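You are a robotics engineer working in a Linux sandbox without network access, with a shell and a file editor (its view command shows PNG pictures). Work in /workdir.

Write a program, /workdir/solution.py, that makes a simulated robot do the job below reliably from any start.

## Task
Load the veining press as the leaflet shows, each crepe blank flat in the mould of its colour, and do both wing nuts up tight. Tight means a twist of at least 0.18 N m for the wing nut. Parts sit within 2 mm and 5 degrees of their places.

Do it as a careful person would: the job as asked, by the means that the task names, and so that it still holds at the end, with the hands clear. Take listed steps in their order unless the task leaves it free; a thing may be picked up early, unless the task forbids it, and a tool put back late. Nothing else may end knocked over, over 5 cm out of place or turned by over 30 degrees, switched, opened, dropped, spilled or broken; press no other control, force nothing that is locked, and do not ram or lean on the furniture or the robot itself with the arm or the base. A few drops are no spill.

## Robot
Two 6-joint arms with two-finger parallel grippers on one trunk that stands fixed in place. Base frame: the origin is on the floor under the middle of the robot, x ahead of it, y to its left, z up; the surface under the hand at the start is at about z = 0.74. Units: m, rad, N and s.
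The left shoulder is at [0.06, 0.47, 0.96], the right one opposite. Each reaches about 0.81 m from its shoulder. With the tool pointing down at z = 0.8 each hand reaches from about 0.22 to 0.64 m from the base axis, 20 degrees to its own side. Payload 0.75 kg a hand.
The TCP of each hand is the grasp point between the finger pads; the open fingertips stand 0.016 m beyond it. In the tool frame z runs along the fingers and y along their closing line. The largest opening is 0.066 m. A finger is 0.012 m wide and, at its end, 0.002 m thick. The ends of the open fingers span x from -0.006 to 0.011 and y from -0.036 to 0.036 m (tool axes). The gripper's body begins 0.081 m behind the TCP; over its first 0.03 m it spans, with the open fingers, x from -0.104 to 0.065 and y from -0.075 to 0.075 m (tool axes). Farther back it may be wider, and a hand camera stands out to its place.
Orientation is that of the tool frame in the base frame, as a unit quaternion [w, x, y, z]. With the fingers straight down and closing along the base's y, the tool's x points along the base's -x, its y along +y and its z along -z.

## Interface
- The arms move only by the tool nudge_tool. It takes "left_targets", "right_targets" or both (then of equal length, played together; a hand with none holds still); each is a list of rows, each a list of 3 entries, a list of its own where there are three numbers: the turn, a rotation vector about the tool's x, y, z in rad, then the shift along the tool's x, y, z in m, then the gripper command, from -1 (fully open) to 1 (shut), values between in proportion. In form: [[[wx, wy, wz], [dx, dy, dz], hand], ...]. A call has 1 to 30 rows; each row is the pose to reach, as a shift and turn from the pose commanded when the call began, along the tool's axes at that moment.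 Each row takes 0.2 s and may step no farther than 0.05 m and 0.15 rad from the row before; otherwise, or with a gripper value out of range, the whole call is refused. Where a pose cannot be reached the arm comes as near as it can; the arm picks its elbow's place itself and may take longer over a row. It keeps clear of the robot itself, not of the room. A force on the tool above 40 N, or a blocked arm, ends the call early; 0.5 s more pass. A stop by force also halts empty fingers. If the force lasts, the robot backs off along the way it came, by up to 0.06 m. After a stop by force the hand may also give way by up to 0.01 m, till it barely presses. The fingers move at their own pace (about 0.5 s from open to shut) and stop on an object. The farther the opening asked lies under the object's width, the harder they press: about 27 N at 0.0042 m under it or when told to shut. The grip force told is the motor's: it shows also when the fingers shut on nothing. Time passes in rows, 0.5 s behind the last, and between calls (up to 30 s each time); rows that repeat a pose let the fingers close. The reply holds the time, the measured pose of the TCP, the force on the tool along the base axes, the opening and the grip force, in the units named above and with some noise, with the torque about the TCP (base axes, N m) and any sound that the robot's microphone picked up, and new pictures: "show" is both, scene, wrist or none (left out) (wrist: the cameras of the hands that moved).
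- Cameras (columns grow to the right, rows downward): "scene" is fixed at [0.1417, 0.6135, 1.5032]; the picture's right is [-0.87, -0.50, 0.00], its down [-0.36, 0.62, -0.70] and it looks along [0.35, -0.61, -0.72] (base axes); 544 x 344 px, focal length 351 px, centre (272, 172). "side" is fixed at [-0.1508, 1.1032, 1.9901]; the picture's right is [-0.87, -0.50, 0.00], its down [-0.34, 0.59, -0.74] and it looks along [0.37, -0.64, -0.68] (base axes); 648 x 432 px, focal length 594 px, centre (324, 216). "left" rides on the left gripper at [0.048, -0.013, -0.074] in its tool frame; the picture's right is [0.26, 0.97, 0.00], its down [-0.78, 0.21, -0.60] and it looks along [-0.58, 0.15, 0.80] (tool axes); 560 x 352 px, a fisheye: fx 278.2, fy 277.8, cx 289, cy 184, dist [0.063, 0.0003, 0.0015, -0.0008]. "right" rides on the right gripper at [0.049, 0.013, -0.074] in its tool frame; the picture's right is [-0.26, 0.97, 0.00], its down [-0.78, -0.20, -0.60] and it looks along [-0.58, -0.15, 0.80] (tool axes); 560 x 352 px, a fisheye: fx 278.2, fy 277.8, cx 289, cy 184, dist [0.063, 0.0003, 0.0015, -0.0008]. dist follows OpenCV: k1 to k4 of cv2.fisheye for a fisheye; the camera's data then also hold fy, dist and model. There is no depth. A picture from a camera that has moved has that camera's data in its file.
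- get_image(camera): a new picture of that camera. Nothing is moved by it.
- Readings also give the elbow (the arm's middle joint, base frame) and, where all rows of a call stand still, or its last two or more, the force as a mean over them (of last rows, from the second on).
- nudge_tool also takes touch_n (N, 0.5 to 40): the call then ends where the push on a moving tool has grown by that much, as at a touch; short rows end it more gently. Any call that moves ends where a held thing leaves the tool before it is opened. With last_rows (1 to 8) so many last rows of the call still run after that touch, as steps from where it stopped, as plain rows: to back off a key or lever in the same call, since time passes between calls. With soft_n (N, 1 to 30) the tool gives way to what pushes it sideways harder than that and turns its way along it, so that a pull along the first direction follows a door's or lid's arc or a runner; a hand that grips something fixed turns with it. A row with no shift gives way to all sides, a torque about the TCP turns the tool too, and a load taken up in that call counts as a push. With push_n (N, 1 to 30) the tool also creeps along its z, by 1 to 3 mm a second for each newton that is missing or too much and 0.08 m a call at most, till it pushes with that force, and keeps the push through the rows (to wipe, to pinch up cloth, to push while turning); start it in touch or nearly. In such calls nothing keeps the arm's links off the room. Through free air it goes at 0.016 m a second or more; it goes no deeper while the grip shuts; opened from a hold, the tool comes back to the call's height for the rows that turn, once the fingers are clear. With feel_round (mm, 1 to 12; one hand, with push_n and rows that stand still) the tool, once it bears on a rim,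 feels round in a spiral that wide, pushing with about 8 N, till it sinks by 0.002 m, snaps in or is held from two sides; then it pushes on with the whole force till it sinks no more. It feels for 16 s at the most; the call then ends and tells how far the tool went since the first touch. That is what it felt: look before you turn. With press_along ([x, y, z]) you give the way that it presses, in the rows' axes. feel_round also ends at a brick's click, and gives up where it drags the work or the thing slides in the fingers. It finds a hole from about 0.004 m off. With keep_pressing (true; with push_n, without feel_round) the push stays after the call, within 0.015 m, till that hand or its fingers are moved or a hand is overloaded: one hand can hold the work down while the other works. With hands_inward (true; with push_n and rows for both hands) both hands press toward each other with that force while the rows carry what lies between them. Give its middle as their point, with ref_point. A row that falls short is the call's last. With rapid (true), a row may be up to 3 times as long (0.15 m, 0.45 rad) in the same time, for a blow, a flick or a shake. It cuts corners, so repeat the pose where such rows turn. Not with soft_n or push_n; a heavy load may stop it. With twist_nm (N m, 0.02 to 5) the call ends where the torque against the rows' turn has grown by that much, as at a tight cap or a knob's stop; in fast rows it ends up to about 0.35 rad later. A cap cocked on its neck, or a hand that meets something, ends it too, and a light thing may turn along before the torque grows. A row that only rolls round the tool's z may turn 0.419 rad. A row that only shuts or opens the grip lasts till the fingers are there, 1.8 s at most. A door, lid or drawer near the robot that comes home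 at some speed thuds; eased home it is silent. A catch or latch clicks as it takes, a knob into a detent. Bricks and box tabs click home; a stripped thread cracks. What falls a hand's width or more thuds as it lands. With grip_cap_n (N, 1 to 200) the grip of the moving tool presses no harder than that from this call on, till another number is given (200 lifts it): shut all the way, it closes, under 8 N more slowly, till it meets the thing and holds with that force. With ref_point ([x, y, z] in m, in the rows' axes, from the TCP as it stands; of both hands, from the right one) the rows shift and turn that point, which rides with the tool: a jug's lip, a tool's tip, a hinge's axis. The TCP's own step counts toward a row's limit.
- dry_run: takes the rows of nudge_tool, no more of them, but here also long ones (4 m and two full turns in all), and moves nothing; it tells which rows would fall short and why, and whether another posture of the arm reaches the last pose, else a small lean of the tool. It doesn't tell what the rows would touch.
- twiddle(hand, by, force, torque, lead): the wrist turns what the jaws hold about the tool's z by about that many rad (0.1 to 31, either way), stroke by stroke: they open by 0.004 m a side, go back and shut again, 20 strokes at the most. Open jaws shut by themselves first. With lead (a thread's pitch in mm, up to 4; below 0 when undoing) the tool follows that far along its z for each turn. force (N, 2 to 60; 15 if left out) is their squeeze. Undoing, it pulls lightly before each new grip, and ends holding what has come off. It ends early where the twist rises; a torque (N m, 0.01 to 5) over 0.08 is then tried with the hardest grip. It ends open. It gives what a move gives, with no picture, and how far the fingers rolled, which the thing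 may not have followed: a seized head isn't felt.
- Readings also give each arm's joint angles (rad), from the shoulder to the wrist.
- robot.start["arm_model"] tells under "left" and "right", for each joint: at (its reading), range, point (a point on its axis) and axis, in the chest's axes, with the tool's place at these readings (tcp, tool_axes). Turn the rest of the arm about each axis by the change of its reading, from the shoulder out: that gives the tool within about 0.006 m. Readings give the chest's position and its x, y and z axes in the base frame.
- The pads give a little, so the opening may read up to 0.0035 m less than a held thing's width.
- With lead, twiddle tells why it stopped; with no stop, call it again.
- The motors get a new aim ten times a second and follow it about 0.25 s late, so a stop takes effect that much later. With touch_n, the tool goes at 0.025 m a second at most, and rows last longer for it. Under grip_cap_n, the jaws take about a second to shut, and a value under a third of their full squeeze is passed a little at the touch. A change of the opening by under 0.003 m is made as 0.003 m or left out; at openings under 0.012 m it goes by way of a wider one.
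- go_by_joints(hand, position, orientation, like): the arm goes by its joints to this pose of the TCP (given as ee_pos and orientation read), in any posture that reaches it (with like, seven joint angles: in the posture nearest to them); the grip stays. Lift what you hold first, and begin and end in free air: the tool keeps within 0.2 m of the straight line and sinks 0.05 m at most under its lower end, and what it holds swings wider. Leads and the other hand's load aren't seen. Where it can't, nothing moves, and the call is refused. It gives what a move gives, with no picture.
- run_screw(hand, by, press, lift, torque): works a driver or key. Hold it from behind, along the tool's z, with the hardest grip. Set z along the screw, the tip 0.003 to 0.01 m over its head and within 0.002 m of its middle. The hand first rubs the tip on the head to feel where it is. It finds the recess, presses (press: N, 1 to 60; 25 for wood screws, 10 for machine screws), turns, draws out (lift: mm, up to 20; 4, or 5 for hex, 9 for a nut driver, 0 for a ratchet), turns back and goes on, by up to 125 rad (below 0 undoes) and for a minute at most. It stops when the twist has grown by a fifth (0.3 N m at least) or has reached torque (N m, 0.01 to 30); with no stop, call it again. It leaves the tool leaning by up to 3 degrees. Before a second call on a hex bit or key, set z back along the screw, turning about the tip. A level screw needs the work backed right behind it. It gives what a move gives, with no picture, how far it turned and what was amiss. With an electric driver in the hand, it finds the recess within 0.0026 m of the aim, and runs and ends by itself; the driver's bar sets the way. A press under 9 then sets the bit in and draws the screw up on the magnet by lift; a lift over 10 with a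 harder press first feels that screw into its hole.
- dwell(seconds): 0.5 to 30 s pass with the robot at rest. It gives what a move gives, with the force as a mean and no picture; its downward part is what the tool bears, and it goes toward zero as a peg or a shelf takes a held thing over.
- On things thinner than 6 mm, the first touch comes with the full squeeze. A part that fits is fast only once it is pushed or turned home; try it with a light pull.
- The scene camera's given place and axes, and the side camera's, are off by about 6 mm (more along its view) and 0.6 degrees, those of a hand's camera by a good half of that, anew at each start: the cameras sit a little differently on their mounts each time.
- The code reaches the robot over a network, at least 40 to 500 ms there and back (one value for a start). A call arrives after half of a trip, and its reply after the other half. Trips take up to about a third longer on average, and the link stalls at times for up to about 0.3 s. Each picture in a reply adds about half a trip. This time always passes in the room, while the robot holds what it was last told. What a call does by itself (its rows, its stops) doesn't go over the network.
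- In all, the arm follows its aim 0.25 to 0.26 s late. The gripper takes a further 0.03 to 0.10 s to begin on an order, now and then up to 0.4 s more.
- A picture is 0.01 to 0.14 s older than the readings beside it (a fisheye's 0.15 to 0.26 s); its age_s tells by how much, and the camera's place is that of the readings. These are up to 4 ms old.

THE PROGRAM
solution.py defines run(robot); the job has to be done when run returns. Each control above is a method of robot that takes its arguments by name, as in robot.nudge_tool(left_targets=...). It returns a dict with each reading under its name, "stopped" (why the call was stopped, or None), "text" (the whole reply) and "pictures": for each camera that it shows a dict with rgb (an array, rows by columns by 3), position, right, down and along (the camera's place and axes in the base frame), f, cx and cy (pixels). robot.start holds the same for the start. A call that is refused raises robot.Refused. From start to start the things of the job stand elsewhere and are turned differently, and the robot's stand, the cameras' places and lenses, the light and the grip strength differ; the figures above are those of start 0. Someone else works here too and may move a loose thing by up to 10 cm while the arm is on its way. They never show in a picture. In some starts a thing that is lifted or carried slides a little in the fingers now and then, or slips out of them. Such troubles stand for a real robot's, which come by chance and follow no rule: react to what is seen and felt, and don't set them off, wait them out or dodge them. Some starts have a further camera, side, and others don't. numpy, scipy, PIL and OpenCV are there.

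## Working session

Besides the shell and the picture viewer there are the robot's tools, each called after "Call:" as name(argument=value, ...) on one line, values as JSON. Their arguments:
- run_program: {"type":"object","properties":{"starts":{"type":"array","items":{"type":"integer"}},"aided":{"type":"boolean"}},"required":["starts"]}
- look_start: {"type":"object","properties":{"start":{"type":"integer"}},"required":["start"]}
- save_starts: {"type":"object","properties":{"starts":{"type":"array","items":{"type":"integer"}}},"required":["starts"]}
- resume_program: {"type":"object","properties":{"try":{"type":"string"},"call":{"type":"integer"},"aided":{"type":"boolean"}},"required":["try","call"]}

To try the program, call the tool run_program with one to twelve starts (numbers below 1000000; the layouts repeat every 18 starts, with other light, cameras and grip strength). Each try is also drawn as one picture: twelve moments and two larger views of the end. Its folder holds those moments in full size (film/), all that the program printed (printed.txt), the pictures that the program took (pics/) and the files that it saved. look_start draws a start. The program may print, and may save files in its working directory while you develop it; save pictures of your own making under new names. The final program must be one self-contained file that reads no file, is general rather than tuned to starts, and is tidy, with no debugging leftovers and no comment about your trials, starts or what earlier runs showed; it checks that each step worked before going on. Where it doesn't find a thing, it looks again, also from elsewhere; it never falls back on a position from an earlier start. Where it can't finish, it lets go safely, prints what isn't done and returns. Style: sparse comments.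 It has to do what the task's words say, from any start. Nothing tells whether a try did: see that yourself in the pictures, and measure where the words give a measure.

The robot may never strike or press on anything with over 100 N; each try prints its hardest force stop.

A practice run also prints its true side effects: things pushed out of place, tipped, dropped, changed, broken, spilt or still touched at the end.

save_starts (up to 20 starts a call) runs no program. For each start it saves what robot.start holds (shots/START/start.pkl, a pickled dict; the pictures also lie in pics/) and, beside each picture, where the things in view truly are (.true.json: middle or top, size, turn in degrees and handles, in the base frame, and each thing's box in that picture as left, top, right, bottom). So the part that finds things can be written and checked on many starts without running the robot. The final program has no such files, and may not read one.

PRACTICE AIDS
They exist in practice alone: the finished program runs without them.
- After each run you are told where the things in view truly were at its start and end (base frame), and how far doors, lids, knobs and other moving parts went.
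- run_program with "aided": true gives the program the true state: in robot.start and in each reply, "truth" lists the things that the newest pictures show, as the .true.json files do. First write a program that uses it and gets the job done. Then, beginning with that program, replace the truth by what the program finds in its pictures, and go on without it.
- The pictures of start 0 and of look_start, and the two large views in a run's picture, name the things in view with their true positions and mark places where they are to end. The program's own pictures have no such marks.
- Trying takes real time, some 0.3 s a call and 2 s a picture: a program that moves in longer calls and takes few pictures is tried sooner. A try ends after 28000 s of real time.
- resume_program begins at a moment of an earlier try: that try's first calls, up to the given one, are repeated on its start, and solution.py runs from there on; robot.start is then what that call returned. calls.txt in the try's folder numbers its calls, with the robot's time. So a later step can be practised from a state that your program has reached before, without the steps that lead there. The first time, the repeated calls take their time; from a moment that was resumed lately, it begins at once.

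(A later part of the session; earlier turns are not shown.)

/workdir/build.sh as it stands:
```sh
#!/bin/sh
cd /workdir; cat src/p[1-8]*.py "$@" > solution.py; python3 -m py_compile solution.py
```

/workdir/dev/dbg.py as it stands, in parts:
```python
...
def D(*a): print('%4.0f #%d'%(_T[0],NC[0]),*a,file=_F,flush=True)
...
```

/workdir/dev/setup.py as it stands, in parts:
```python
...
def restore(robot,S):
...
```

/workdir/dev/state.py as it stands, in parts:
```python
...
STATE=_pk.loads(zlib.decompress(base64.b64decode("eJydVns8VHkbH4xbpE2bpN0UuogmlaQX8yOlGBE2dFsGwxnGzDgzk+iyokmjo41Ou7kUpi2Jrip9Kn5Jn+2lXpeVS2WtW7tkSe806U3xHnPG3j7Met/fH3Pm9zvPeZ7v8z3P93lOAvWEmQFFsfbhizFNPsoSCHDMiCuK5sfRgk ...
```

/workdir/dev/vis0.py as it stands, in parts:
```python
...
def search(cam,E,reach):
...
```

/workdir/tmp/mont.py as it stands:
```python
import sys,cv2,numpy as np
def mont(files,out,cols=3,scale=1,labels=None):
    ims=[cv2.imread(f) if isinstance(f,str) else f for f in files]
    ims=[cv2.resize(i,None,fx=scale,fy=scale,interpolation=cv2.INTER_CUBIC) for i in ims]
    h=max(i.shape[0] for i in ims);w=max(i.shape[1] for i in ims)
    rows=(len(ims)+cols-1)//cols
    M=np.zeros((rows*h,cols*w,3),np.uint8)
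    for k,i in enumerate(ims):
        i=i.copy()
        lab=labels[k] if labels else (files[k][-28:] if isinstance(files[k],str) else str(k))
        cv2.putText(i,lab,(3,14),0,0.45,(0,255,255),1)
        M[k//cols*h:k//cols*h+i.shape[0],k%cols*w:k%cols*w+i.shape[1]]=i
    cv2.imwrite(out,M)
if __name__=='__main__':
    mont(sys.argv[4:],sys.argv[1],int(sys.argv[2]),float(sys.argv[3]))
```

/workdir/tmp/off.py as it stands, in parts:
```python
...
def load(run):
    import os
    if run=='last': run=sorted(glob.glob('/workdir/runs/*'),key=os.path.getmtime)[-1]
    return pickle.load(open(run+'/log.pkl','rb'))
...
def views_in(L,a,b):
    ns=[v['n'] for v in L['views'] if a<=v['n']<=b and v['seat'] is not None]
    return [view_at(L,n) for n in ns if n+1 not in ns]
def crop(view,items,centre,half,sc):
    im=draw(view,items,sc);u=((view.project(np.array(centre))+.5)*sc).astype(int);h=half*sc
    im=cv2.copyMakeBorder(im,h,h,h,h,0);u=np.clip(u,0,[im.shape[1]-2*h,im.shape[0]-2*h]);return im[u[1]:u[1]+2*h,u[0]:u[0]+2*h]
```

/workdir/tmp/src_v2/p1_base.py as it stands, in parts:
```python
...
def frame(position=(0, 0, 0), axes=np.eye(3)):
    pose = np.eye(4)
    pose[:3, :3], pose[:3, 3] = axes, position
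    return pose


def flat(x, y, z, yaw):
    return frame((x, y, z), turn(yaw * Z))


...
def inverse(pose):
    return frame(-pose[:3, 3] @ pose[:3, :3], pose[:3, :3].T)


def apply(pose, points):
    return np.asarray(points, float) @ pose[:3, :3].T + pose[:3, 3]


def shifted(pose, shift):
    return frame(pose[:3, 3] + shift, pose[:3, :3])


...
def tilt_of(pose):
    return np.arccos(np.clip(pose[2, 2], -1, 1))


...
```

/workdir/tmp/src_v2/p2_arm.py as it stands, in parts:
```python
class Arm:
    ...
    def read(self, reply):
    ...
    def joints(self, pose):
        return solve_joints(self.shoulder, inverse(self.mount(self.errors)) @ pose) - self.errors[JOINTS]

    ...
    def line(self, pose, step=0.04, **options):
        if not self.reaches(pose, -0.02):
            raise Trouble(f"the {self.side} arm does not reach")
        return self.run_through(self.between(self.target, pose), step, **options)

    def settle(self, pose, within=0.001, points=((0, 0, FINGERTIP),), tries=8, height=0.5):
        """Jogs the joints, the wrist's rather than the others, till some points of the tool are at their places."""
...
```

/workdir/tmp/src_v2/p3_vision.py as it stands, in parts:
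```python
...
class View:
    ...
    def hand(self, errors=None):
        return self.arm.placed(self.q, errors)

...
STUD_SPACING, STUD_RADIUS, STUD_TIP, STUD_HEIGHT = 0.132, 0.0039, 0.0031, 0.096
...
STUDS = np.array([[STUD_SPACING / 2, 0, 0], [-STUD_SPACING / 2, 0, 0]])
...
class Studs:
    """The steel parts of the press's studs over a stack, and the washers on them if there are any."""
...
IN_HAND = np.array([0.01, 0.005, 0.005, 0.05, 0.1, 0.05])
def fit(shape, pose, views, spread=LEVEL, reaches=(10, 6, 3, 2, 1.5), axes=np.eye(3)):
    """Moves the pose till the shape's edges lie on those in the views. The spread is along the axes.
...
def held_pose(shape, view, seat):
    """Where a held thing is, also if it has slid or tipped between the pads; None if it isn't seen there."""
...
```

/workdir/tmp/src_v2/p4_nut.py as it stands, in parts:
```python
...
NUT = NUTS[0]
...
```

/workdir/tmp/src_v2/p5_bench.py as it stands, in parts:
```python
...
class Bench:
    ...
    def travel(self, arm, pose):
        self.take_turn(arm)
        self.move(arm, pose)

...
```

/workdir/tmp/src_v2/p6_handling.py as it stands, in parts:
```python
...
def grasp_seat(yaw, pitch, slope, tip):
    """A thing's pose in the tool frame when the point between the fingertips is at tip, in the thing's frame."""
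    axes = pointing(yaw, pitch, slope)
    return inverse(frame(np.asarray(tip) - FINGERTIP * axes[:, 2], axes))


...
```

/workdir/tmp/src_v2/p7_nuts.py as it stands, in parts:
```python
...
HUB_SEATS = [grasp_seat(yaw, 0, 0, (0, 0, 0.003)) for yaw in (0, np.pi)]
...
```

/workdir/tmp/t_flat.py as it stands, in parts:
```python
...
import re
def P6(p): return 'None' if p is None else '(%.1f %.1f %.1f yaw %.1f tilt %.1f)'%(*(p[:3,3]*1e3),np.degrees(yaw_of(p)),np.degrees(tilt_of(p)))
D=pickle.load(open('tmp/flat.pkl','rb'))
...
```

```bash
cd /workdir && cat tmp/off.py tmp/a3.py; cat dev/e44.py; cat tmp/emb.py
```

```text
import pickle,sys,time,glob
sys.path.insert(0,'/workdir/tmp')
from mont import mont
for f in sorted(glob.glob('/workdir/src/p[0-4]*.py')): exec(compile(open(f).read(),f,'exec'))
np.set_printoptions(precision=2,suppress=True,linewidth=200)
def err(a,b): return np.r_[(a[:3,3]-b[:3,3])*1e3,np.degrees(rotvec(a@inverse(b)))]
class R:
    def __init__(s,start): s.start=start
def draw(view,items=(),sc=1,mask=False):
    im=np.clip(view.image[...,::-1]*170,0,255).astype(np.uint8)
    if mask: im[view.clear<0.5]=(80,0,80)
    im=cv2.resize(im,None,fx=sc,fy=sc,interpolation=cv2.INTER_CUBIC)
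    for shape,pose in items:
        E=shape.edges(apply(inverse(pose),view.place()[:3,3]))
        for u in view.project(apply(pose,E[:,:3])):
            x,y=np.round((u+.5)*sc-.5).astype(int)
            if 0<=x<im.shape[1] and 0<=y<im.shape[0]: im[y,x]=(0,0,255) if shape.colour not in('magenta',) else (255,255,0)
    return im
class FakeArm(Arm):
    def __init__(s,d,errors=None):
        s.side=d['side'];s.sign=1 if s.side=='left' else -1;s.shoulder=np.array([0.06,0.47*s.sign,0.96]);s.errors=d['errors'] if errors is None else errors
        s.errors=np.pad(s.errors,(0,21-len(s.errors)))
        s.seat=d['seat'];s.table_tones=d['tones'];s.opening=d['opening']
        s.q=d['q'] if 'q' in d else solve_joints(s.shoulder,camera_of(d['pic'])@inverse(s.seat))
def load(run):
    import os
    if run=='last': run=sorted(glob.glob('/workdir/runs/*'),key=os.path.getmtime)[-1]
    return pickle.load(open(run+'/log.pkl','rb'))
def view_at(L,n,side=None,errors=None):
    d=[v for v in L['views'] if v['n']<=n and v['seat'] is not None and side in(None,v['side'])][-1]
    if np.ndim(d['pic']['rgb'])<3: d=dict(d,pic=dict(d['pic'],rgb=cv2.imdecode(d['pic']['rgb'],1)))
    v=View(d['pic'],FakeArm(d,errors));v.n=d['n'];v.opening=d['opening'];return v
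def views_in(L,a,b):
    ns=[v['n'] for v in L['views'] if a<=v['n']<=b and v['seat'] is not None]
    return [view_at(L,n) for n in ns if n+1 not in ns]
def crop(view,items,centre,half,sc):
    im=draw(view,items,sc);u=((view.project(np.array(centre))+.5)*sc).astype(int);h=half*sc
    im=cv2.copyMakeBorder(im,h,h,h,h,0);u=np.clip(u,0,[im.shape[1]-2*h,im.shape[0]-2*h]);return im[u[1]:u[1]+2*h,u[0]:u[0]+2*h]
exec(open('tmp/off.py').read())
import re
L=load('runs/075_start33')
ims=[];seen={}
for l in open('runs/075_start33/dbg.txt'):
    m=re.match(r' *\d+ #(\d+) measure left (\w+) (mould|plate) -> \(([-\d.]+) ([-\d.]+) ([-\d.]+)',l)
    if m and m[2] not in seen and float(m[5])>200:
        n=int(m[1]);seen[m[2]]=1
        ims+=[draw(v,[],1) for v in views_in(L,n-6,n)[-2:]]
cv2.imwrite('tmp/a.png',np.vstack([np.hstack(ims[i:i+2]) for i in range(0,len(ims),2)]))

@guarded
def run(robot):
    J=restore(robot,STATE)
    a=J.right;a.width=0;a.pinched=0.023;J.parked={J.left}
    a.held=WASHERS[0],turned(grasp_seat(0,0,0,(0,0,0.001)),0.3*Y,np.array([0,0,0.015]))
    del J.loose[WASHERS[0]]
    J.troubled=True
    J.persist(J.put_washer,0)
import sys,base64,zlib
b=base64.b64encode(zlib.compress(open(sys.argv[1],'rb').read())).decode()
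open('/workdir/dev/state.py','w').write('\nimport base64,zlib\nSTATE=_pk.loads(zlib.decompress(base64.b64decode("%s")))\n'%b)
```

```bash
cd /workdir && sed -n 109,236p runs/077_start40/dbg.txt | cut -c1-200
```

```text
1434 #661 == put_washer_1 OK
1456 #669 measure right wing nut -> (599.7 -208.3 739.8 yaw 55.7 tilt 0.0 roll -0)
1456 #669 pick right wing nut at (599.7 -208.3 739.8 yaw 55.7 tilt 0.0 roll -0) toolz [ 0.06  0.08 -1.  ] tooly [ 0.83 -0.56 -0.  ] seat [-1.1   0.   18.97]
1475 #679    held wing nut m 0.71 moved [ 0.82  0.37 -0.   -0.   -0.01  0.43]
1475 #679    picked open 15.5 vs plan [-0.17 -0.17  0.49 -0.02 -0.4   0.36]
1480 #681    held wing nut m 0.76 moved [ 0.2  -0.03  0.01 -0.   -0.   -4.32]
1484 #683 measure right pressure plate -> (304.5 -24.8 804.0 yaw 1.0 tilt 0.0 roll -0)
1484 #683 locate_top right (304.5 -24.8 740.0 yaw 1.0 tilt 0.0 roll -0) moved [-0.09 -0.34  0.06] strain -0.006
1484 #683 setting_down nut (304.5 -24.8 818.0 yaw -111.5 tilt 0.0 roll 0) toolz [-0.04 -0.1  -0.99] q [ 1.08  0.75  1.17 -0.02  1.32  0.02]
1505 #693 put_aside right -> None
1518 #700 measure right wing nut -> (304.7 -25.3 818.0 yaw -111.4 tilt 0.0 roll -0)
1518 #700 pick right wing nut at (304.7 -25.3 818.0 yaw -111.4 tilt 0.0 roll 0) toolz [ 0.  0. -1.] tooly [-0.93  0.36  0.  ] seat [ 0.  0. 19.]
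1544 #713    picked open 14.7 vs plan [-1.02 -0.15 -0.96  0.2   0.19 -0.15]
1553 #717 locate_press right (304.4 -24.6 740.0 yaw 0.8 tilt 0.0 roll -0) moved [-0.1   0.19 -0.2 ] strain -0.006
1572 #726    hover miss 0.27
1606 #742 nut_on_stud right -> (370.5 -23.9 826.8 yaw 83.8 tilt 0.0 roll -0)
1624 #752    hold [0.33 0.08 0.56] z 826.8 open 14.7 q6 -0.46 hand [-0.17 -0.92 -0.94] F [0.8, 1.8, 7.6] idle 0.10
1643 #763    hold [-0.03 -0.96  0.58] z 826.2 open 14.7 q6 -0.46 hand [ 0.1  -0.05 -1.04] F [0.9, 1.6, 3.9] idle 0.08
1661 #774    hold [ 0.05 -0.16 -0.57] z 825.5 open 14.7 q6 -0.44 hand [-0.   -0.63  0.17] F [1.5, 2.1, 5.7] idle 0.08
1681 #786    hold [-0.1  -0.34  0.39] z 824.9 open 14.7 q6 -0.46 hand [-0.1  -0.61 -1.87] F [0.7, 2.2, 3.9] idle 0.06
1699 #796    hold [ 0.09 -0.84 -0.37] z 824.3 open 15.0 q6 -0.44 hand [-0.34 -0.38 -0.35] F [1.0, 2.9, 7.2] idle 0.07
1719 #808    hold [-0.12 -0.11 -0.31] z 823.7 open 14.7 q6 -0.43 hand [-0.08 -0.48 -0.62] F [0.2, 2.3, 6.9] idle 0.06
1738 #820    hold [-0.03 -0.38  0.82] z 823.0 open 14.7 q6 -0.46 hand [-0.77 -1.34 -0.8 ] F [1.3, 1.8, 6.5] idle 0.05
1757 #831    hold [-0.79 -2.64  0.41] z 822.4 open 15.0 q6 -0.44 hand [ 0.06 -0.14  0.36] F [1.3, 2.7, 8.1] idle 0.04
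1773 #840    hold [-0.16 -0.41  0.7 ] z 821.8 open 14.7 q6 -0.45 hand [0.13 0.57 0.24] F [1.6, 2.7, 6.0] idle 0.05
1789 #849    hold [ 0.26 -0.1   0.5 ] z 821.1 open 14.7 q6 -0.46 hand [-0.42 -0.68  0.03] F [0.6, 1.5, 6.6] idle 0.04
1804 #857    hold [-0.13 -1.05  0.3 ] z 821.0 open 14.7 q6 -0.45 hand [-0.2  -0.05 -0.9 ] F [1.3, 2.2, 7.2] idle 0.07
1808 #858   STOP right stopped in row 10 (right hand): the torque grew by the amount asked; the commanded pose is now the measured one
1815 #863 run_down right -> True
1832 #873 nut_on_stud right -> (369.8 -30.7 821.1 yaw 9.4 tilt 0.0 roll -0)
1850 #881    hold [0.33 0.08 0.05] z 821.1 open 14.7 q6 -2.30 hand [-0.37 -0.17  0.24] F [1.0, 1.2, 2.2] idle 0.07
1867 #897 tighten True [0.16, 0.06, 0.04, 0.02, 0.06, 0.22, 0.31, 0.32, 0.4, 0.4, 0.47] idle 0.07
1867 #897 == put_nut_0 OK
1884 #904 measure right wing nut -> (481.0 -348.5 766.0 yaw 37.8 tilt 89.7 roll -18)
1884 #904 pick right wing nut at (481.0 -348.5 766.0 yaw 37.8 tilt 89.7 roll -18) toolz [-0.23 -0.18 -0.96] tooly [ 0.61 -0.79  0.  ] seat [-0.04 -6.   16.  ]
1912 #918    held wing nut m 0.87 moved [ 1.57 -0.34 -0.01 -0.   -0.    0.56]
1912 #918    picked open 10.7 vs plan [ 2.41  0.32 -0.07 -0.13  0.59  0.54]
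1918 #920    held wing nut m 0.90 moved [ 1.35  0.72  0.   -0.    0.01 -0.49]
1925 #922 measure right pressure plate -> (303.5 -29.8 804.0 yaw -2.0 tilt 0.0 roll -0)
1925 #922 locate_top right (303.5 -29.8 740.0 yaw -2.0 tilt 0.0 roll -0) moved [-0.64  1.7  -2.78] strain -0.004
1925 #922 setting_down nut (303.5 -29.8 821.6 yaw -170.7 tilt 27.0 roll -0) toolz [-0.14  0.88 -0.45] q [ 0.74  0.59  1.99  1.79  0.87 -0.89]
1942 #930 put_aside right -> None
1957 #937 measure right wing nut -> (303.7 -30.7 817.7 yaw -169.6 tilt 0.0 roll 0)
1957 #937 pick right wing nut at (303.7 -30.7 817.7 yaw -169.6 tilt 0.0 roll 0) toolz [ 0.  0. -1.] tooly [-0.18  0.98  0.  ] seat [ 0.  0. 19.]
1980 #948    held wing nut m 0.74 moved [-0.14 -0.85  0.   -0.   -0.   -0.4 ]
1980 #948    picked open 14.7 vs plan [-1.08 -0.03  0.99 -0.56 -0.24 -0.36]
1990 #953 locate_press right (303.6 -28.8 740.0 yaw -2.0 tilt 0.0 roll -0) moved [ 0.11  1.02 -0.  ] strain -0.005
2013 #964    hover miss 0.40
2033 #978    hover miss 0.40
2052 #991    hover miss 0.25
2072 #1001 locate_press right (304.0 -29.2 740.0 yaw -2.0 tilt 0.0 roll -0) moved [ 0.4  -0.46  0.  ] strain -0.004
2083 #1004    held wing nut m 0.54 moved [ 0.14 -0.12 -0.    0.   -0.   -7.  ]
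2094 #1010    hover miss 0.40
2100 #1015    held wing nut m 0.57 moved [ 0.1   0.03 -0.    0.   -0.01 -0.44]
2115 #1025    hover miss 0.11
2139 #1042    hover miss 0.67
2147 #1046    held wing nut m 0.57 moved [ 0.39  0.01 -0.    0.   -0.01 -0.22]
2160 #1050 locate_press right (303.4 -29.0 740.0 yaw -2.0 tilt 0.0 roll -0) moved [-0.62  0.19 -0.  ] strain -0.005
2168 #1052    held wing nut m 0.65 moved [-1.01  0.56 -0.21 -2.02 -2.84 -0.72]
2178 #1058    hover miss 0.39
2181 #1060    held: LOST
2181 #1060 !! TROUBLE the wing nut is not in the fingers as it was
2193 #1064    held wing nut m 0.68 moved [ 0.21 -0.16 -0.    0.   -0.   -5.42]
2199 #1066    held wing nut m 0.74 moved [-1.01 -0.37 -0.23  2.26 -5.51 -0.67]
2199 #1066 measure right pressure plate -> (303.4 -29.5 804.0 yaw -1.9 tilt 0.0 roll 0)
2199 #1066 locate_top right (303.4 -29.5 740.0 yaw -1.9 tilt 0.0 roll 0) moved [-0.04 -0.47  0.06] strain -0.004
2199 #1066 setting_down nut (303.4 -29.5 818.0 yaw -80.7 tilt 0.0 roll -0) toolz [-0.01 -0.14 -0.99] q [ 1.09  0.75  1.17 -0.07  1.35 -0.27]
2220 #1076 put_aside right -> None
2222 #1077 recover right -> None
2237 #1085 measure right wing nut -> (303.8 -28.0 817.7 yaw 99.1 tilt 0.0 roll -0)
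2237 #1085 pick right wing nut at (303.8 -28.0 817.7 yaw 99.1 tilt 0.0 roll 0) toolz [ 0.  0. -1.] tooly [-0.99 -0.16  0.  ] seat [ 0.  0. 19.]
2257 #1096    held wing nut m 0.81 moved [-0.66 -0.92 -0.01  0.   -0.01 -0.11]
2257 #1096    picked open 14.7 vs plan [-0.81 -0.24  0.45  0.16 -0.6  -0.  ]
2267 #1101 locate_press right (303.8 -29.2 740.0 yaw -1.9 tilt 0.0 roll 0) moved [ 0.44  0.33 -0.  ] strain -0.004
2284 #1106    hover miss 0.24
2300 #1114    hover miss 0.27
2322 #1127    hover miss 0.21
2325 #1129    held wing nut m 0.59 moved [-0.07 -0.   -0.   -0.   -0.01  0.22]
2332 #1132    held wing nut m 0.70 moved [-0.09  0.45 -1.21 -0.72 -2.29 -0.82]
2347 #1137 locate_press right (303.9 -28.5 740.0 yaw -1.9 tilt 0.0 roll 0) moved [ 0.05  0.73 -0.  ] strain -0.005
2362 #1141    hover miss 0.39
2381 #1154    hover miss 0.26
2386 #1158    held: LOST
2386 #1158 !! TROUBLE the wing nut is not in the fingers as it was
2399 #1163    held wing nut m 0.75 moved [ -0.5    0.87  -0.44  -1.99  -7.42 -27.77]
2406 #1165 measure right pressure plate -> (303.3 -29.5 804.0 yaw -2.1 tilt 0.0 roll 0)
2406 #1165 locate_top right (303.3 -29.5 740.0 yaw -2.1 tilt 0.0 roll 0) moved [-0.54 -1.05 -0.17] strain -0.004
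2406 #1165 setting_down nut (303.3 -29.5 818.0 yaw 99.2 tilt 0.0 roll 0) toolz [ 0.04 -0.18 -0.98] q [ 1.12  0.77  1.16 -0.13  1.36 -0.06]
2421 #1172 put_aside right -> None
2422 #1173 recover right -> None
2436 #1180 measure right wing nut -> (303.7 -28.9 818.0 yaw 95.3 tilt 0.0 roll -0)
2436 #1180 pick right wing nut at (303.7 -28.9 818.0 yaw 95.3 tilt 0.0 roll 0) toolz [ 0.  0. -1.] tooly [-1.   -0.09  0.  ] seat [ 0.  0. 19.]
2458 #1191    picked open 14.7 vs plan [ 0.28 -0.05  0.68 -0.21  0.08  0.09]
2468 #1195    held wing nut m 0.88 moved [ -1.15  -0.08   1.9    0.04  -1.68 -11.51]
2468 #1195 locate_press right (303.9 -28.6 740.0 yaw -2.1 tilt 0.0 roll -0) moved [ 0.55  0.88 -0.  ] strain -0.005
2479 #1198    held wing nut m 0.55 moved [ 0.04 -0.11  0.   -0.    0.   -3.83]
2497 #1210    hover miss 0.21
2499 #1212    held wing nut m 0.65 moved [-0.87  0.13  0.62 -1.37 -3.58 -3.29]
2506 #1215    held wing nut m 0.59 moved [-0.01  0.09 -0.    0.   -0.   -0.49]
2517 #1221    hover miss 0.22
2526 #1225    held wing nut m 0.72 moved [ 0.59  0.4  -1.62 -1.   -0.81  0.08]
2543 #1237    hover miss 0.38
2559 #1246 locate_press right (303.8 -29.2 740.0 yaw -2.1 tilt 0.0 roll -0) moved [-0.12 -0.56  0.  ] strain -0.004
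2575 #1255    hover miss 0.32
2585 #1262    hover miss 0.34
2611 #1281    hover miss 0.98
2631 #1292 locate_press right (303.7 -29.0 740.0 yaw -2.1 tilt 0.0 roll -0) moved [-0.06  0.19 -0.  ] strain -0.005
2648 #1300    hover miss 0.22
2661 #1308    hover miss 0.37
2694 #1324 nut_on_stud right -> (237.9 -26.2 826.9 yaw 119.1 tilt 0.0 roll 0)
2711 #1334    hold [0.21 0.35 0.53] z 826.9 open 14.7 q6 -0.84 hand [-0.15 -0.05 -0.22] F [0.1, 0.7, 3.3] idle 0.07
2726 #1342    hold [-0.03 -0.08  1.03] z 826.2 open 14.7 q6 -0.45 hand [-0.09  0.02  0.1 ] F [-0.1, -0.8, 3.5] idle 0.06
2741 #1350    hold [-0.09  0.03  0.48] z 825.6 open 14.7 q6 -0.44 hand [ 0.04 -0.32  0.3 ] F [0.1, -1.3, 4.5] idle 0.06
2756 #1358    hold [-0.09 -0.52  0.21] z 825.0 open 14.7 q6 -0.45 hand [ 0.08 -0.07  0.79] F [0.5, 0.7, 3.5] idle 0.06
2772 #1367    hold [0.06 0.59 1.2 ] z 824.3 open 14.7 q6 -0.47 hand [-0.12 -0.23 -0.84] F [0.7, -1.5, 2.8] idle 0.05
2787 #1375    hold [-0.29 -0.2   0.05] z 823.7 open 14.7 q6 -0.45 hand [ 0.2   0.5  -0.17] F [1.0, 0.0, 4.9] idle 0.06
2806 #1387    hold [0.41 0.24 0.25] z 823.1 open 14.7 q6 -0.44 hand [0.11 0.63 0.81] F [0.6, 0.8, 3.7] idle 0.04
2822 #1396    hold [-0.14 -0.06  0.25] z 822.5 open 14.7 q6 -0.45 hand [ 0.18 -0.01  0.43] F [0.4, -0.2, 4.4] idle 0.05
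2838 #1405    hold [0.49 0.43 0.43] z 821.8 open 14.7 q6 -0.46 hand [-0.24  0.26  0.49] F [-0.2, -0.6, 2.3] idle 0.04
2857 #1416    hold [-0.34 -0.27  0.6 ] z 821.2 open 14.7 q6 -0.45 hand [-0.08 -0.15 -0.02] F [0.6, -1.7, 2.6] idle 0.05
2872 #1424    hold [-0.14 -0.38  0.26] z 821.0 open 15.0 q6 -0.45 hand [0.23 0.42 0.43] F [-0.4, -1.6, 1.2] idle 0.06
2876 #1425   STOP right stopped in row 10 (right hand): the torque grew by the amount asked; the commanded pose is now the measured one
2883 #1430 run_down right -> True
2898 #1437 nut_on_stud right -> (237.9 -25.4 821.0 yaw 22.1 tilt 0.0 roll -0)
2913 #1445    hold [ 0.41 -0.28  0.22] z 821.0 open 14.7 q6 -2.28 hand [ 0.05  0.14 -0.27] F [0.7, 0.9, 7.6] idle 0.06
2930 #1460 tighten True [0.13, 0.14, 0.07, 0.04, 0.06, 0.21, 0.15, 0.32, 0.37, 0.41] idle 0.06
2930 #1460 == put_nut_1 OK
2951 #1468 nut_on_stud right -> (369.8 -31.1 821.0 yaw 174.1 tilt 0.0 roll 0)
```

```bash
cd /workdir && cat > tmp/a4.py <<'E'
exec(open('tmp/off.py').read())
L=load('runs/077_start40')
vs=views_in(L,950,1062)
print([v.n for v in vs])
press=flat(0.3036,-0.029,0.74,np.radians(-2))
ims=[]
for v in vs:
    st=Studs(0.078,STUDS[[1]],True)
    c=apply(v.hand(),(0,0,0.016))
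    im=crop(v,[(st,press)],c,60,3);cv2.putText(im,str(v.n),(5,20),0,0.7,(0,255,255),2);ims.append(im)
ims=ims[:20]
while len(ims)%5: ims.append(0*ims[0])
cv2.imwrite('tmp/a.png',np.vstack([np.hstack(ims[i:i+5]) for i in range(0,len(ims),5)]))
E
python3 tmp/a4.py
```

```text
[951, 953, 956, 966, 968, 980, 982, 993, 996, 999, 1001, 1004, 1012, 1015, 1027, 1029, 1044, 1046, 1048, 1050, 1052, 1060]
```

View /workdir/tmp/a.png

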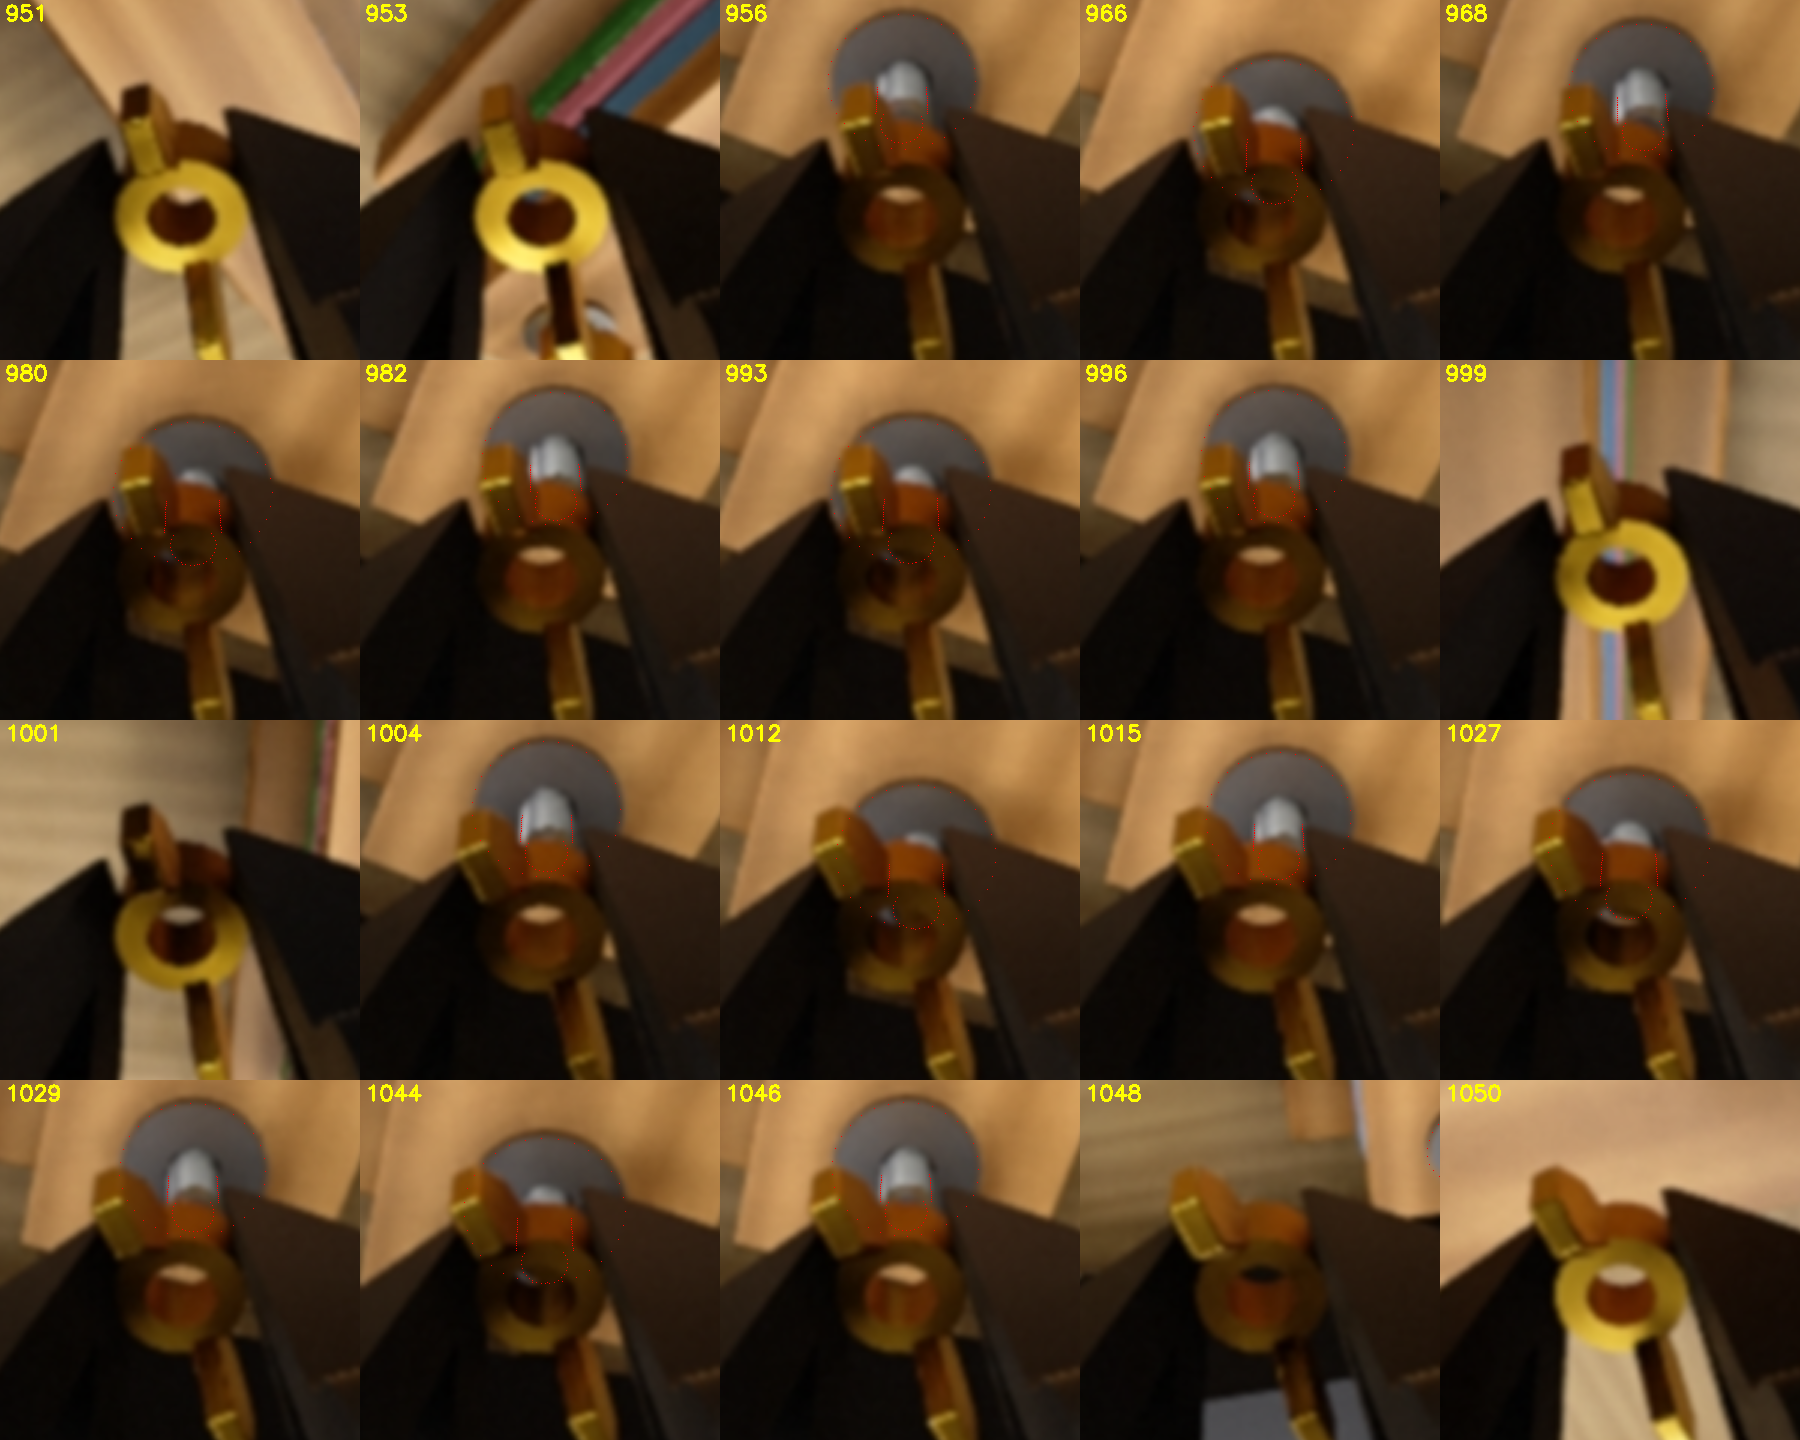

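```bash
cd /workdir && cat > tmp/a4.py <<'E'
exec(open('tmp/off.py').read())
L=load('runs/077_start40')
vs=views_in(L,947,1062)
press=flat(0.3036,-0.029,0.74,np.radians(-2))
top=press@frame(STUDS[1]+STUD_HEIGHT*Z)
ims=[]
seat=grasp_seat(0,0,0,(0,0,0.003))
for v in vs:
    st=Studs(0.078,STUDS[[1]],True)
    c=apply(v.hand(),(0,0,0.016))
    p=held_pose(NUT,v,seat)
    if p is None: print(v.n,'lost');p=v.hand()@seat
    seat=inverse(v.hand())@p
    m=fit(NUT,p,[v],IN_HAND,(1.5,))[1]
    print(v.n,'m %.2f'%m,'seat',seat[:3,3]*1e3,'axis',seat[:3,2],'rel top',(inverse(top)@p)[:3,3]*1e3,'tilt %.1f'%np.degrees(tilt_of(p)),'hand rel',(v.hand()[:3,3]-top[:3,3])*1e3)
    im=crop(v,[(NUT,p)],c,50,4);cv2.putText(im,str(v.n),(5,20),0,0.7,(0,255,255),2);ims.append(im)
ims=ims[:12]
cv2.imwrite('tmp/a.png',np.vstack([np.hstack(ims[i:i+4]) for i in range(0,len(ims),4)]))
E
python3 tmp/a4.py
```

```text
Traceback (most recent call last):
  File "/workdir/tmp/a4.py", line 7, in <module>
    seat=grasp_seat(0,0,0,(0,0,0.003))
         ^^^^^^^^^^
NameError: name 'grasp_seat' is not defined
```

View /workdir/tmp/a.png

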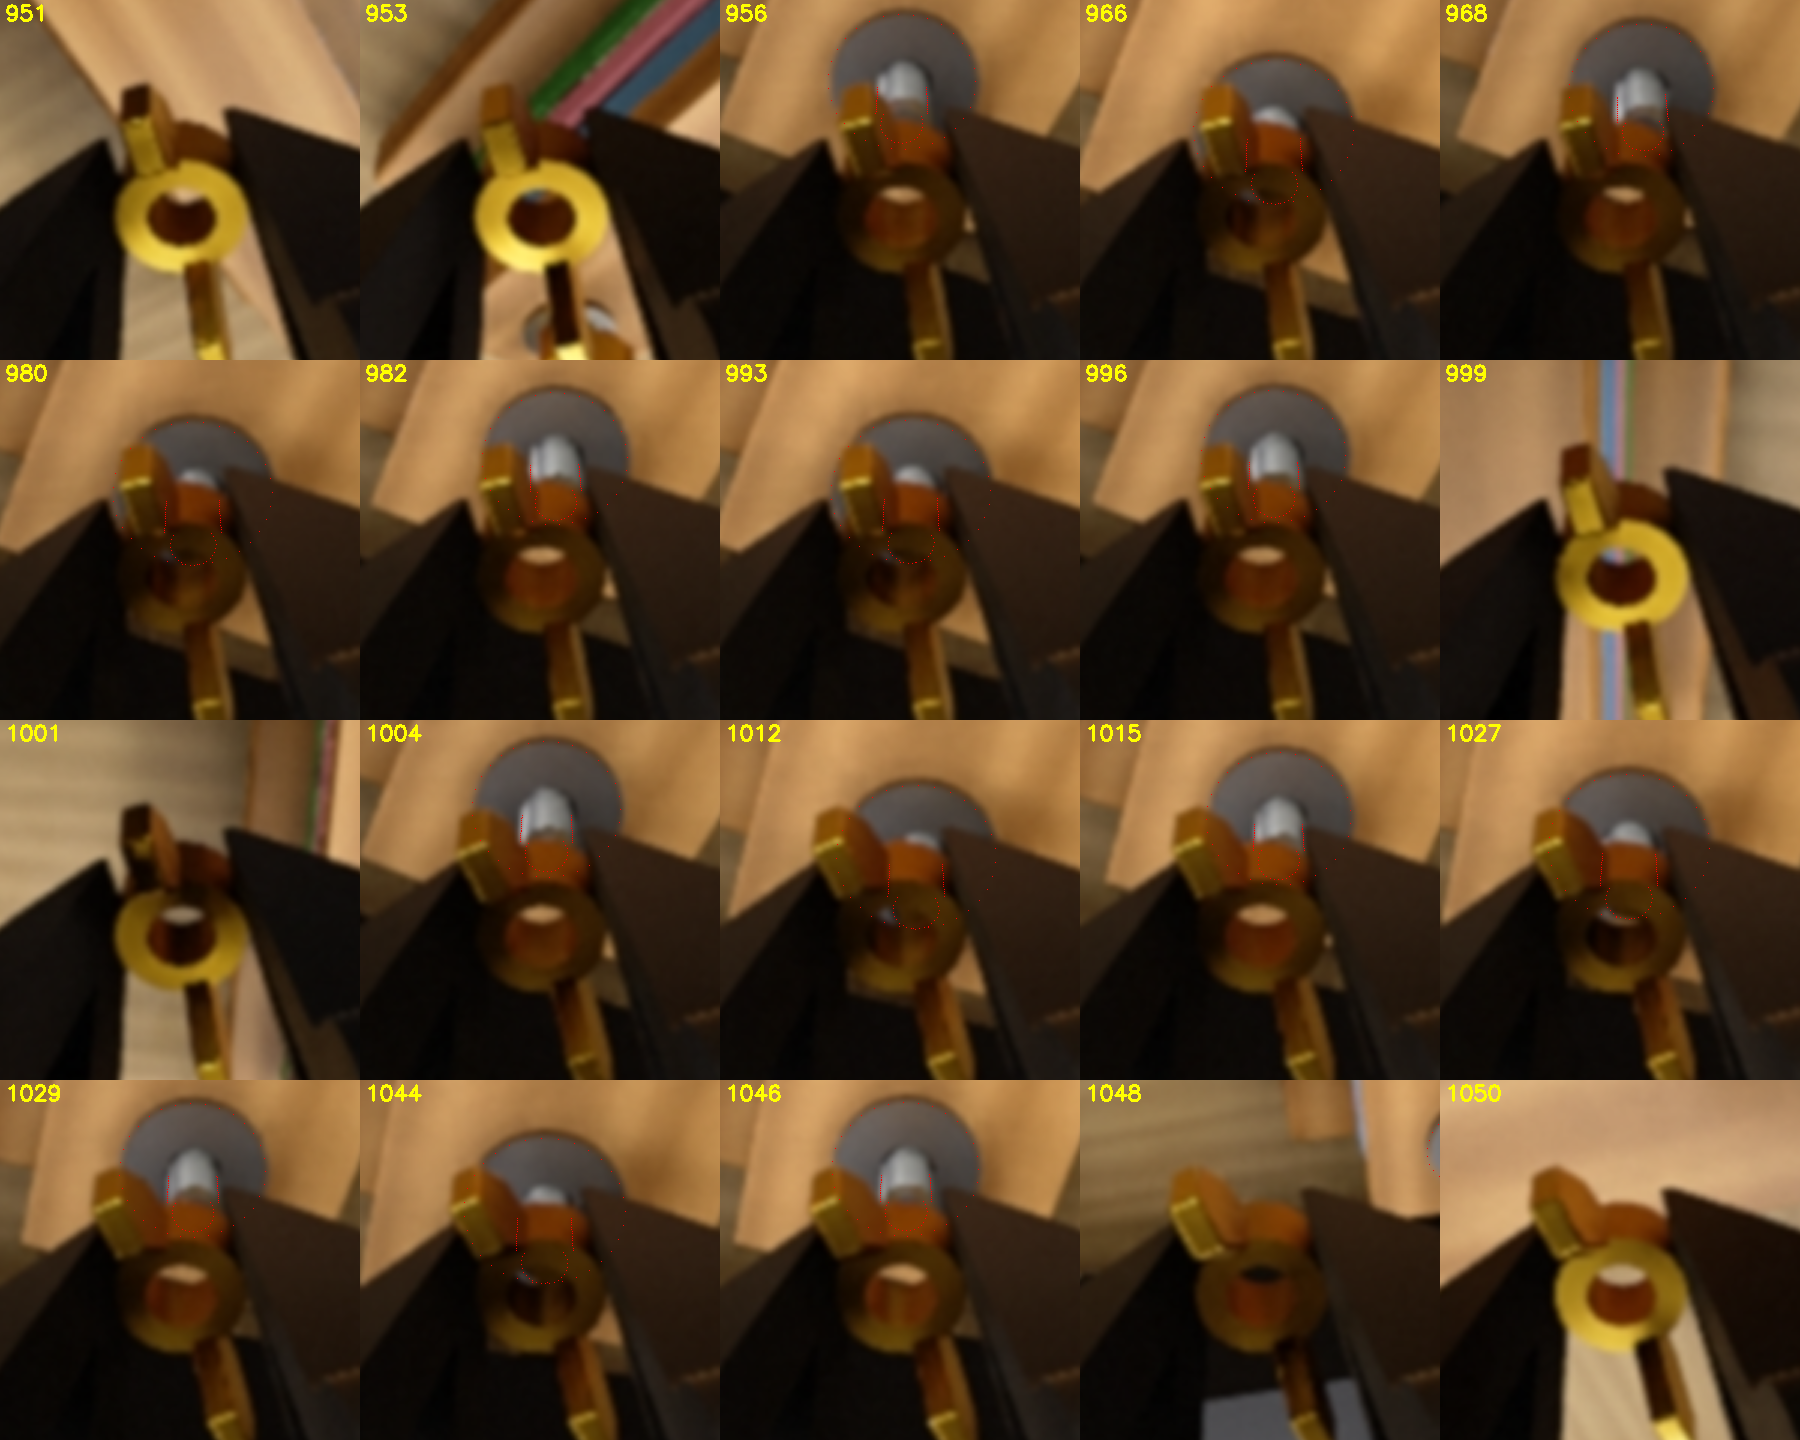

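```bash
cd /workdir && sed -i 's/p\[0-4\]/p[0-8]/' tmp/off.py && python3 tmp/a4.py
```

```text
948 m 0.70 seat [-0.39  0.   19.  ] axis [-0. -0. -1.] rel top [64.4  -2.02 12.43] tilt 0.7 hand rel [64.   -4.14 31.43]
951 m 0.70 seat [-0.4   0.09 19.  ] axis [-0.  0. -1.] rel top [42.11  1.5  74.31] tilt 2.8 hand rel [42.42 -0.56 93.3 ]
953 m 0.76 seat [-0.37  0.03 19.  ] axis [-0. -0. -1.] rel top [ 60.62 -68.87  30.17] tilt 13.6 hand rel [ 54.97 -74.55  48.55]
956 m 0.72 seat [-0.66  0.17 19.  ] axis [ 0. -0. -1.] rel top [-0.47 -0.35 13.59] tilt 0.4 hand rel [-0.03  0.07 32.6 ]
966 m 0.66 seat [-0.74  0.16 19.  ] axis [ 0. -0. -1.] rel top [0.93 2.17 0.05] tilt 0.5 hand rel [ 1.45  2.54 19.06]
968 m 0.66 seat [-0.62  0.09 19.  ] axis [ 0. -0. -1.] rel top [ 0.08  3.5  15.14] tilt 0.4 hand rel [ 0.63  3.8  34.15]
980 m 0.66 seat [-0.65  0.15 19.  ] axis [ 0. -0. -1.] rel top [1.24 2.17 0.05] tilt 0.7 hand rel [ 1.68  2.42 19.06]
982 m 0.69 seat [-0.63  0.13 19.  ] axis [ 0. -0. -1.] rel top [ 1.55  2.92 14.21] tilt 0.5 hand rel [ 2.03  3.2  33.22]
993 m 0.63 seat [-0.63  0.13 19.  ] axis [ 0. -0. -1.] rel top [1.13 1.82 0.11] tilt 0.6 hand rel [ 1.59  2.05 19.12]
996 m 0.69 seat [-0.64  0.13 19.  ] axis [ 0. -0. -1.] rel top [ 1.51  2.54 14.93] tilt 0.8 hand rel [ 1.98  2.72 33.94]
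999 m 0.68 seat [-0.44  0.09 19.01] axis [ 0. -0. -1.] rel top [42.39 35.82  8.53] tilt 10.4 hand rel [43.87 37.5  27.28]
1001 m 0.64 seat [-0.4  -0.04 19.01] axis [ 0. -0. -1.] rel top [ 47.97 -57.75  72.71] tilt 15.4 hand rel [ 50.47 -58.28  91.14]
1004 m 0.70 seat [-1.18  0.35 18.84] axis [ 0.08 -0.06 -0.99] rel top [-0.42  0.02 12.29] tilt 5.3 hand rel [ 0.33  0.83 31.13]
1012 m 0.68 seat [-1.2   0.51 18.84] axis [ 0.08 -0.06 -0.99] rel top [1.58 1.98 0.15] tilt 4.7 hand rel [ 2.32  2.59 19.01]
1015 m 0.67 seat [-1.25  0.43 18.84] axis [ 0.08 -0.06 -0.99] rel top [ 1.46  2.41 14.94] tilt 4.6 hand rel [ 2.3   2.97 33.79]
1027 m 0.68 seat [-1.24  0.49 18.84] axis [ 0.08 -0.06 -0.99] rel top [-0.02  0.42 -0.55] tilt 5.2 hand rel [ 0.86  1.19 18.31]
1029 m 0.68 seat [-1.29  0.52 18.84] axis [ 0.08 -0.06 -0.99] rel top [ 0.25  1.08 14.13] tilt 5.3 hand rel [ 1.18  1.91 32.99]
1044 m 0.68 seat [-1.33  0.59 18.84] axis [ 0.08 -0.06 -0.99] rel top [ 0.68 -0.11 -0.79] tilt 5.5 hand rel [ 1.54  0.9  18.06]
1046 m 0.63 seat [-1.25  0.54 18.84] axis [ 0.08 -0.06 -0.99] rel top [ 0.22  0.13 13.8 ] tilt 5.7 hand rel [ 1.05  1.13 32.64]
1048 m 0.79 seat [-2.15 -0.1  20.67] axis [ 0.08 -0.01 -1.  ] rel top [43.2  48.14 61.38] tilt 17.3 hand rel [51.58 46.61 81.04]
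1050 m 0.75 seat [-2.18 -0.15 20.67] axis [ 0.08 -0.01 -1.  ] rel top [65.1   8.22 11.68] tilt 16.4 hand rel [59.88  2.48 31.42]
1052 m 0.55 seat [-2.07 -0.08 20.66] axis [ 0.08 -0.01 -1.  ] rel top [-2.45 -0.79 11.66] tilt 4.3 hand rel [-0.56  0.05 32.33]
1060 m 0.65 seat [-2.92  0.16 19.74] axis [ 0.14 -0.04 -0.99] rel top [ 0.32  3.58 -0.89] tilt 4.5 hand rel [ 2.19  3.66 19.  ]
```

```bash
cd /workdir && cat > tmp/a5.py <<'E'
import glob,re,collections
for d in sorted(glob.glob('runs/07[257]*')):
    n=0;out=[]
    for l in open(d+'/dbg.txt'):
        if 'hover miss' in l: n+=1
        m=re.search('== (\S+)',l)
        if m:
            if n: out.append(m[1].replace('stack_plate_','')[:4]+('' if m[1][0]=='s' else m[1][4:5])+':%d'%n)
            n=0
    print(d,*out,l.split()[0])
E
python3 tmp/a5.py
```

```text
runs/072_start18 leaf:1 peta:1 cove:4 pres:1 put_w:1 put_w:1 put_n:1 put_n:5 2707
runs/072_start19 leaf:1 peta:1 cove:1 pres:1 put_w:1 put_w:4 put_n:1 put_n:1 2612
runs/072_start20 leaf:1 peta:1 cove:1 pres:1 put_w:2 put_w:1 put_n:1 put_n:1 2169
runs/072_start25 leaf:1 peta:1 3477
runs/072_start26 leaf:1 peta:6 cove:4 pres:1 put_w:1 put_w:1 put_n:1 put_n:1 2487
runs/072_start29 leaf:1 peta:4 cove:1 pres:1 put_w:2 put_w:4 put_n:2 put_n:1 2144
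runs/072_start30 leaf:1 peta:1 cove:1 pres:1 put_w:1 put_w:1 put_n:1 put_n:1 2607
runs/072_start31 leaf:1 peta:1 cove:1 pres:1 put_w:1 put_w:1 put_n:1 put_n:7 2280
runs/075_start19 leaf:1 peta:1 cove:1 pres:1 put_w:1 put_w:1 put_n:1 put_n:1 2810
runs/075_start21 leaf:1 peta:1 cove:1 pres:1 put_w:3 put_w:1 put_n:1 put_n:1 3779
runs/075_start23 leaf:1 peta:2 cove:1 pres:1 put_w:1 put_w:1 put_n:1 put_n:1 2991
runs/075_start24 leaf:1 peta:4 cove:1 pres:3 put_w:1 put_w:1 put_n:1 put_n:1 2819
runs/075_start27 leaf:1 peta:1 cove:1 pres:1 put_w:1 put_w:1 put_n:1 put_n:1 2589
runs/075_start28 leaf:1 peta:6 cove:1 pres:1 put_w:2 4702
runs/075_start32 leaf:1 peta:1 cove:1 pres:1 put_w:1 put_w:1 put_n:1 put_n:1 3402
runs/075_start33 leaf:1 peta:1 cove:1 pres:1 put_w:1 put_w:1 put_n:1 put_n:1 2754
runs/077_start34 leaf:1 peta:1 cove:1 pres:1 put_w:1 put_w:1 put_n:3 put_n:3 2654
runs/077_start35 leaf:1 peta:1 cove:1 pres:1 put_w:1 put_w:1 put_n:1 put_n:1 2178
runs/077_start36 leaf:1 peta:2 cove:1 pres:1 put_w:2 put_w:1 put_n:1 put_n:2 2601
runs/077_start37 leaf:1 peta:1 cove:1 pres:1 put_w:1 put_w:2 put_n:1 put_n:1 2011
runs/077_start38 leaf:1 peta:1 cove:1 pres:1 put_w:1 put_w:1 put_n:3 put_n:1 2377
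runs/077_start39 leaf:1 peta:2 cove:1 pres:1 put_w:1 put_w:1 put_n:1 put_n:1 2186
runs/077_start40 leaf:1 peta:1 cove:1 pres:1 put_w:1 put_w:1 put_n:1 put_n:20 3035
runs/077_start41 leaf:1 peta:1 cove:1 pres:1 put_w:1 put_w:1 put_n:3 put_n:1 2182/workdir/tmp/a5.py:6: SyntaxWarning: invalid escape sequence '\S'
  m=re.search('== (\S+)',l)
```

```bash
cd /workdir && python3 tmp/emb.py runs/077_start40/put_nut_0.pkl && cat > dev/e45.py <<'E'

@guarded
def run(robot):
    J=restore(robot,STATE)
    a=J.right
    D('trim',a.trim*1e3)
    for stud in (1,0):
        top=J.press@frame(STUDS[stud]+0.13*Z)
        seat=HUB_SEATS[0]
        places=[top@flat(0,0,0,y) for y in np.arange(0,6.28,0.1)]
        top=min(places,key=lambda p:abs(a.joints(p@inverse(seat))[5]+2.6))
        J.travel(a,shifted(top,0.012*Z)@inverse(seat))
        pts=[seat[:3,3]]
        def rel(): return ((a.pose@seat)[:3,3]-top[:3,3])*1e3
        for mode in 'AAAABBBBCCCC':
            pose=shifted(top,0.002*Z)@inverse(seat)
            a.line(shifted(pose,0.002*Z));a.settle(pose,0.0004,pts,12,0.3);r0=rel();q0=a.q.copy()
            if mode=='A':
                a.line(shifted(a.pose,-0.010*Z),0.003);g=a.goal.copy();D(mode,r0,rel(),'dq',(g-q0)*1e3,'miss',(a.q-g)*1e3)
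            if mode=='B':
                a.line(shifted(a.pose,-0.003*Z),0.003);g=a.goal.copy();D(mode,r0,rel(),'dq',(g-q0)*1e3,'miss',(a.q-g)*1e3)
            if mode=='C':
                a.settle(shifted(top,-0.001*Z)@inverse(seat),0.0004,pts,1,1);D(mode,r0,rel(),'dq',(a.q-q0)*1e3)
            a.line(shifted(a.pose,0.016*Z))
        D('trim',a.trim*1e3)
E
./build.sh dev/dbg.py dev/setup.py dev/state.py dev/e45.py
```

```text
(no output)
```

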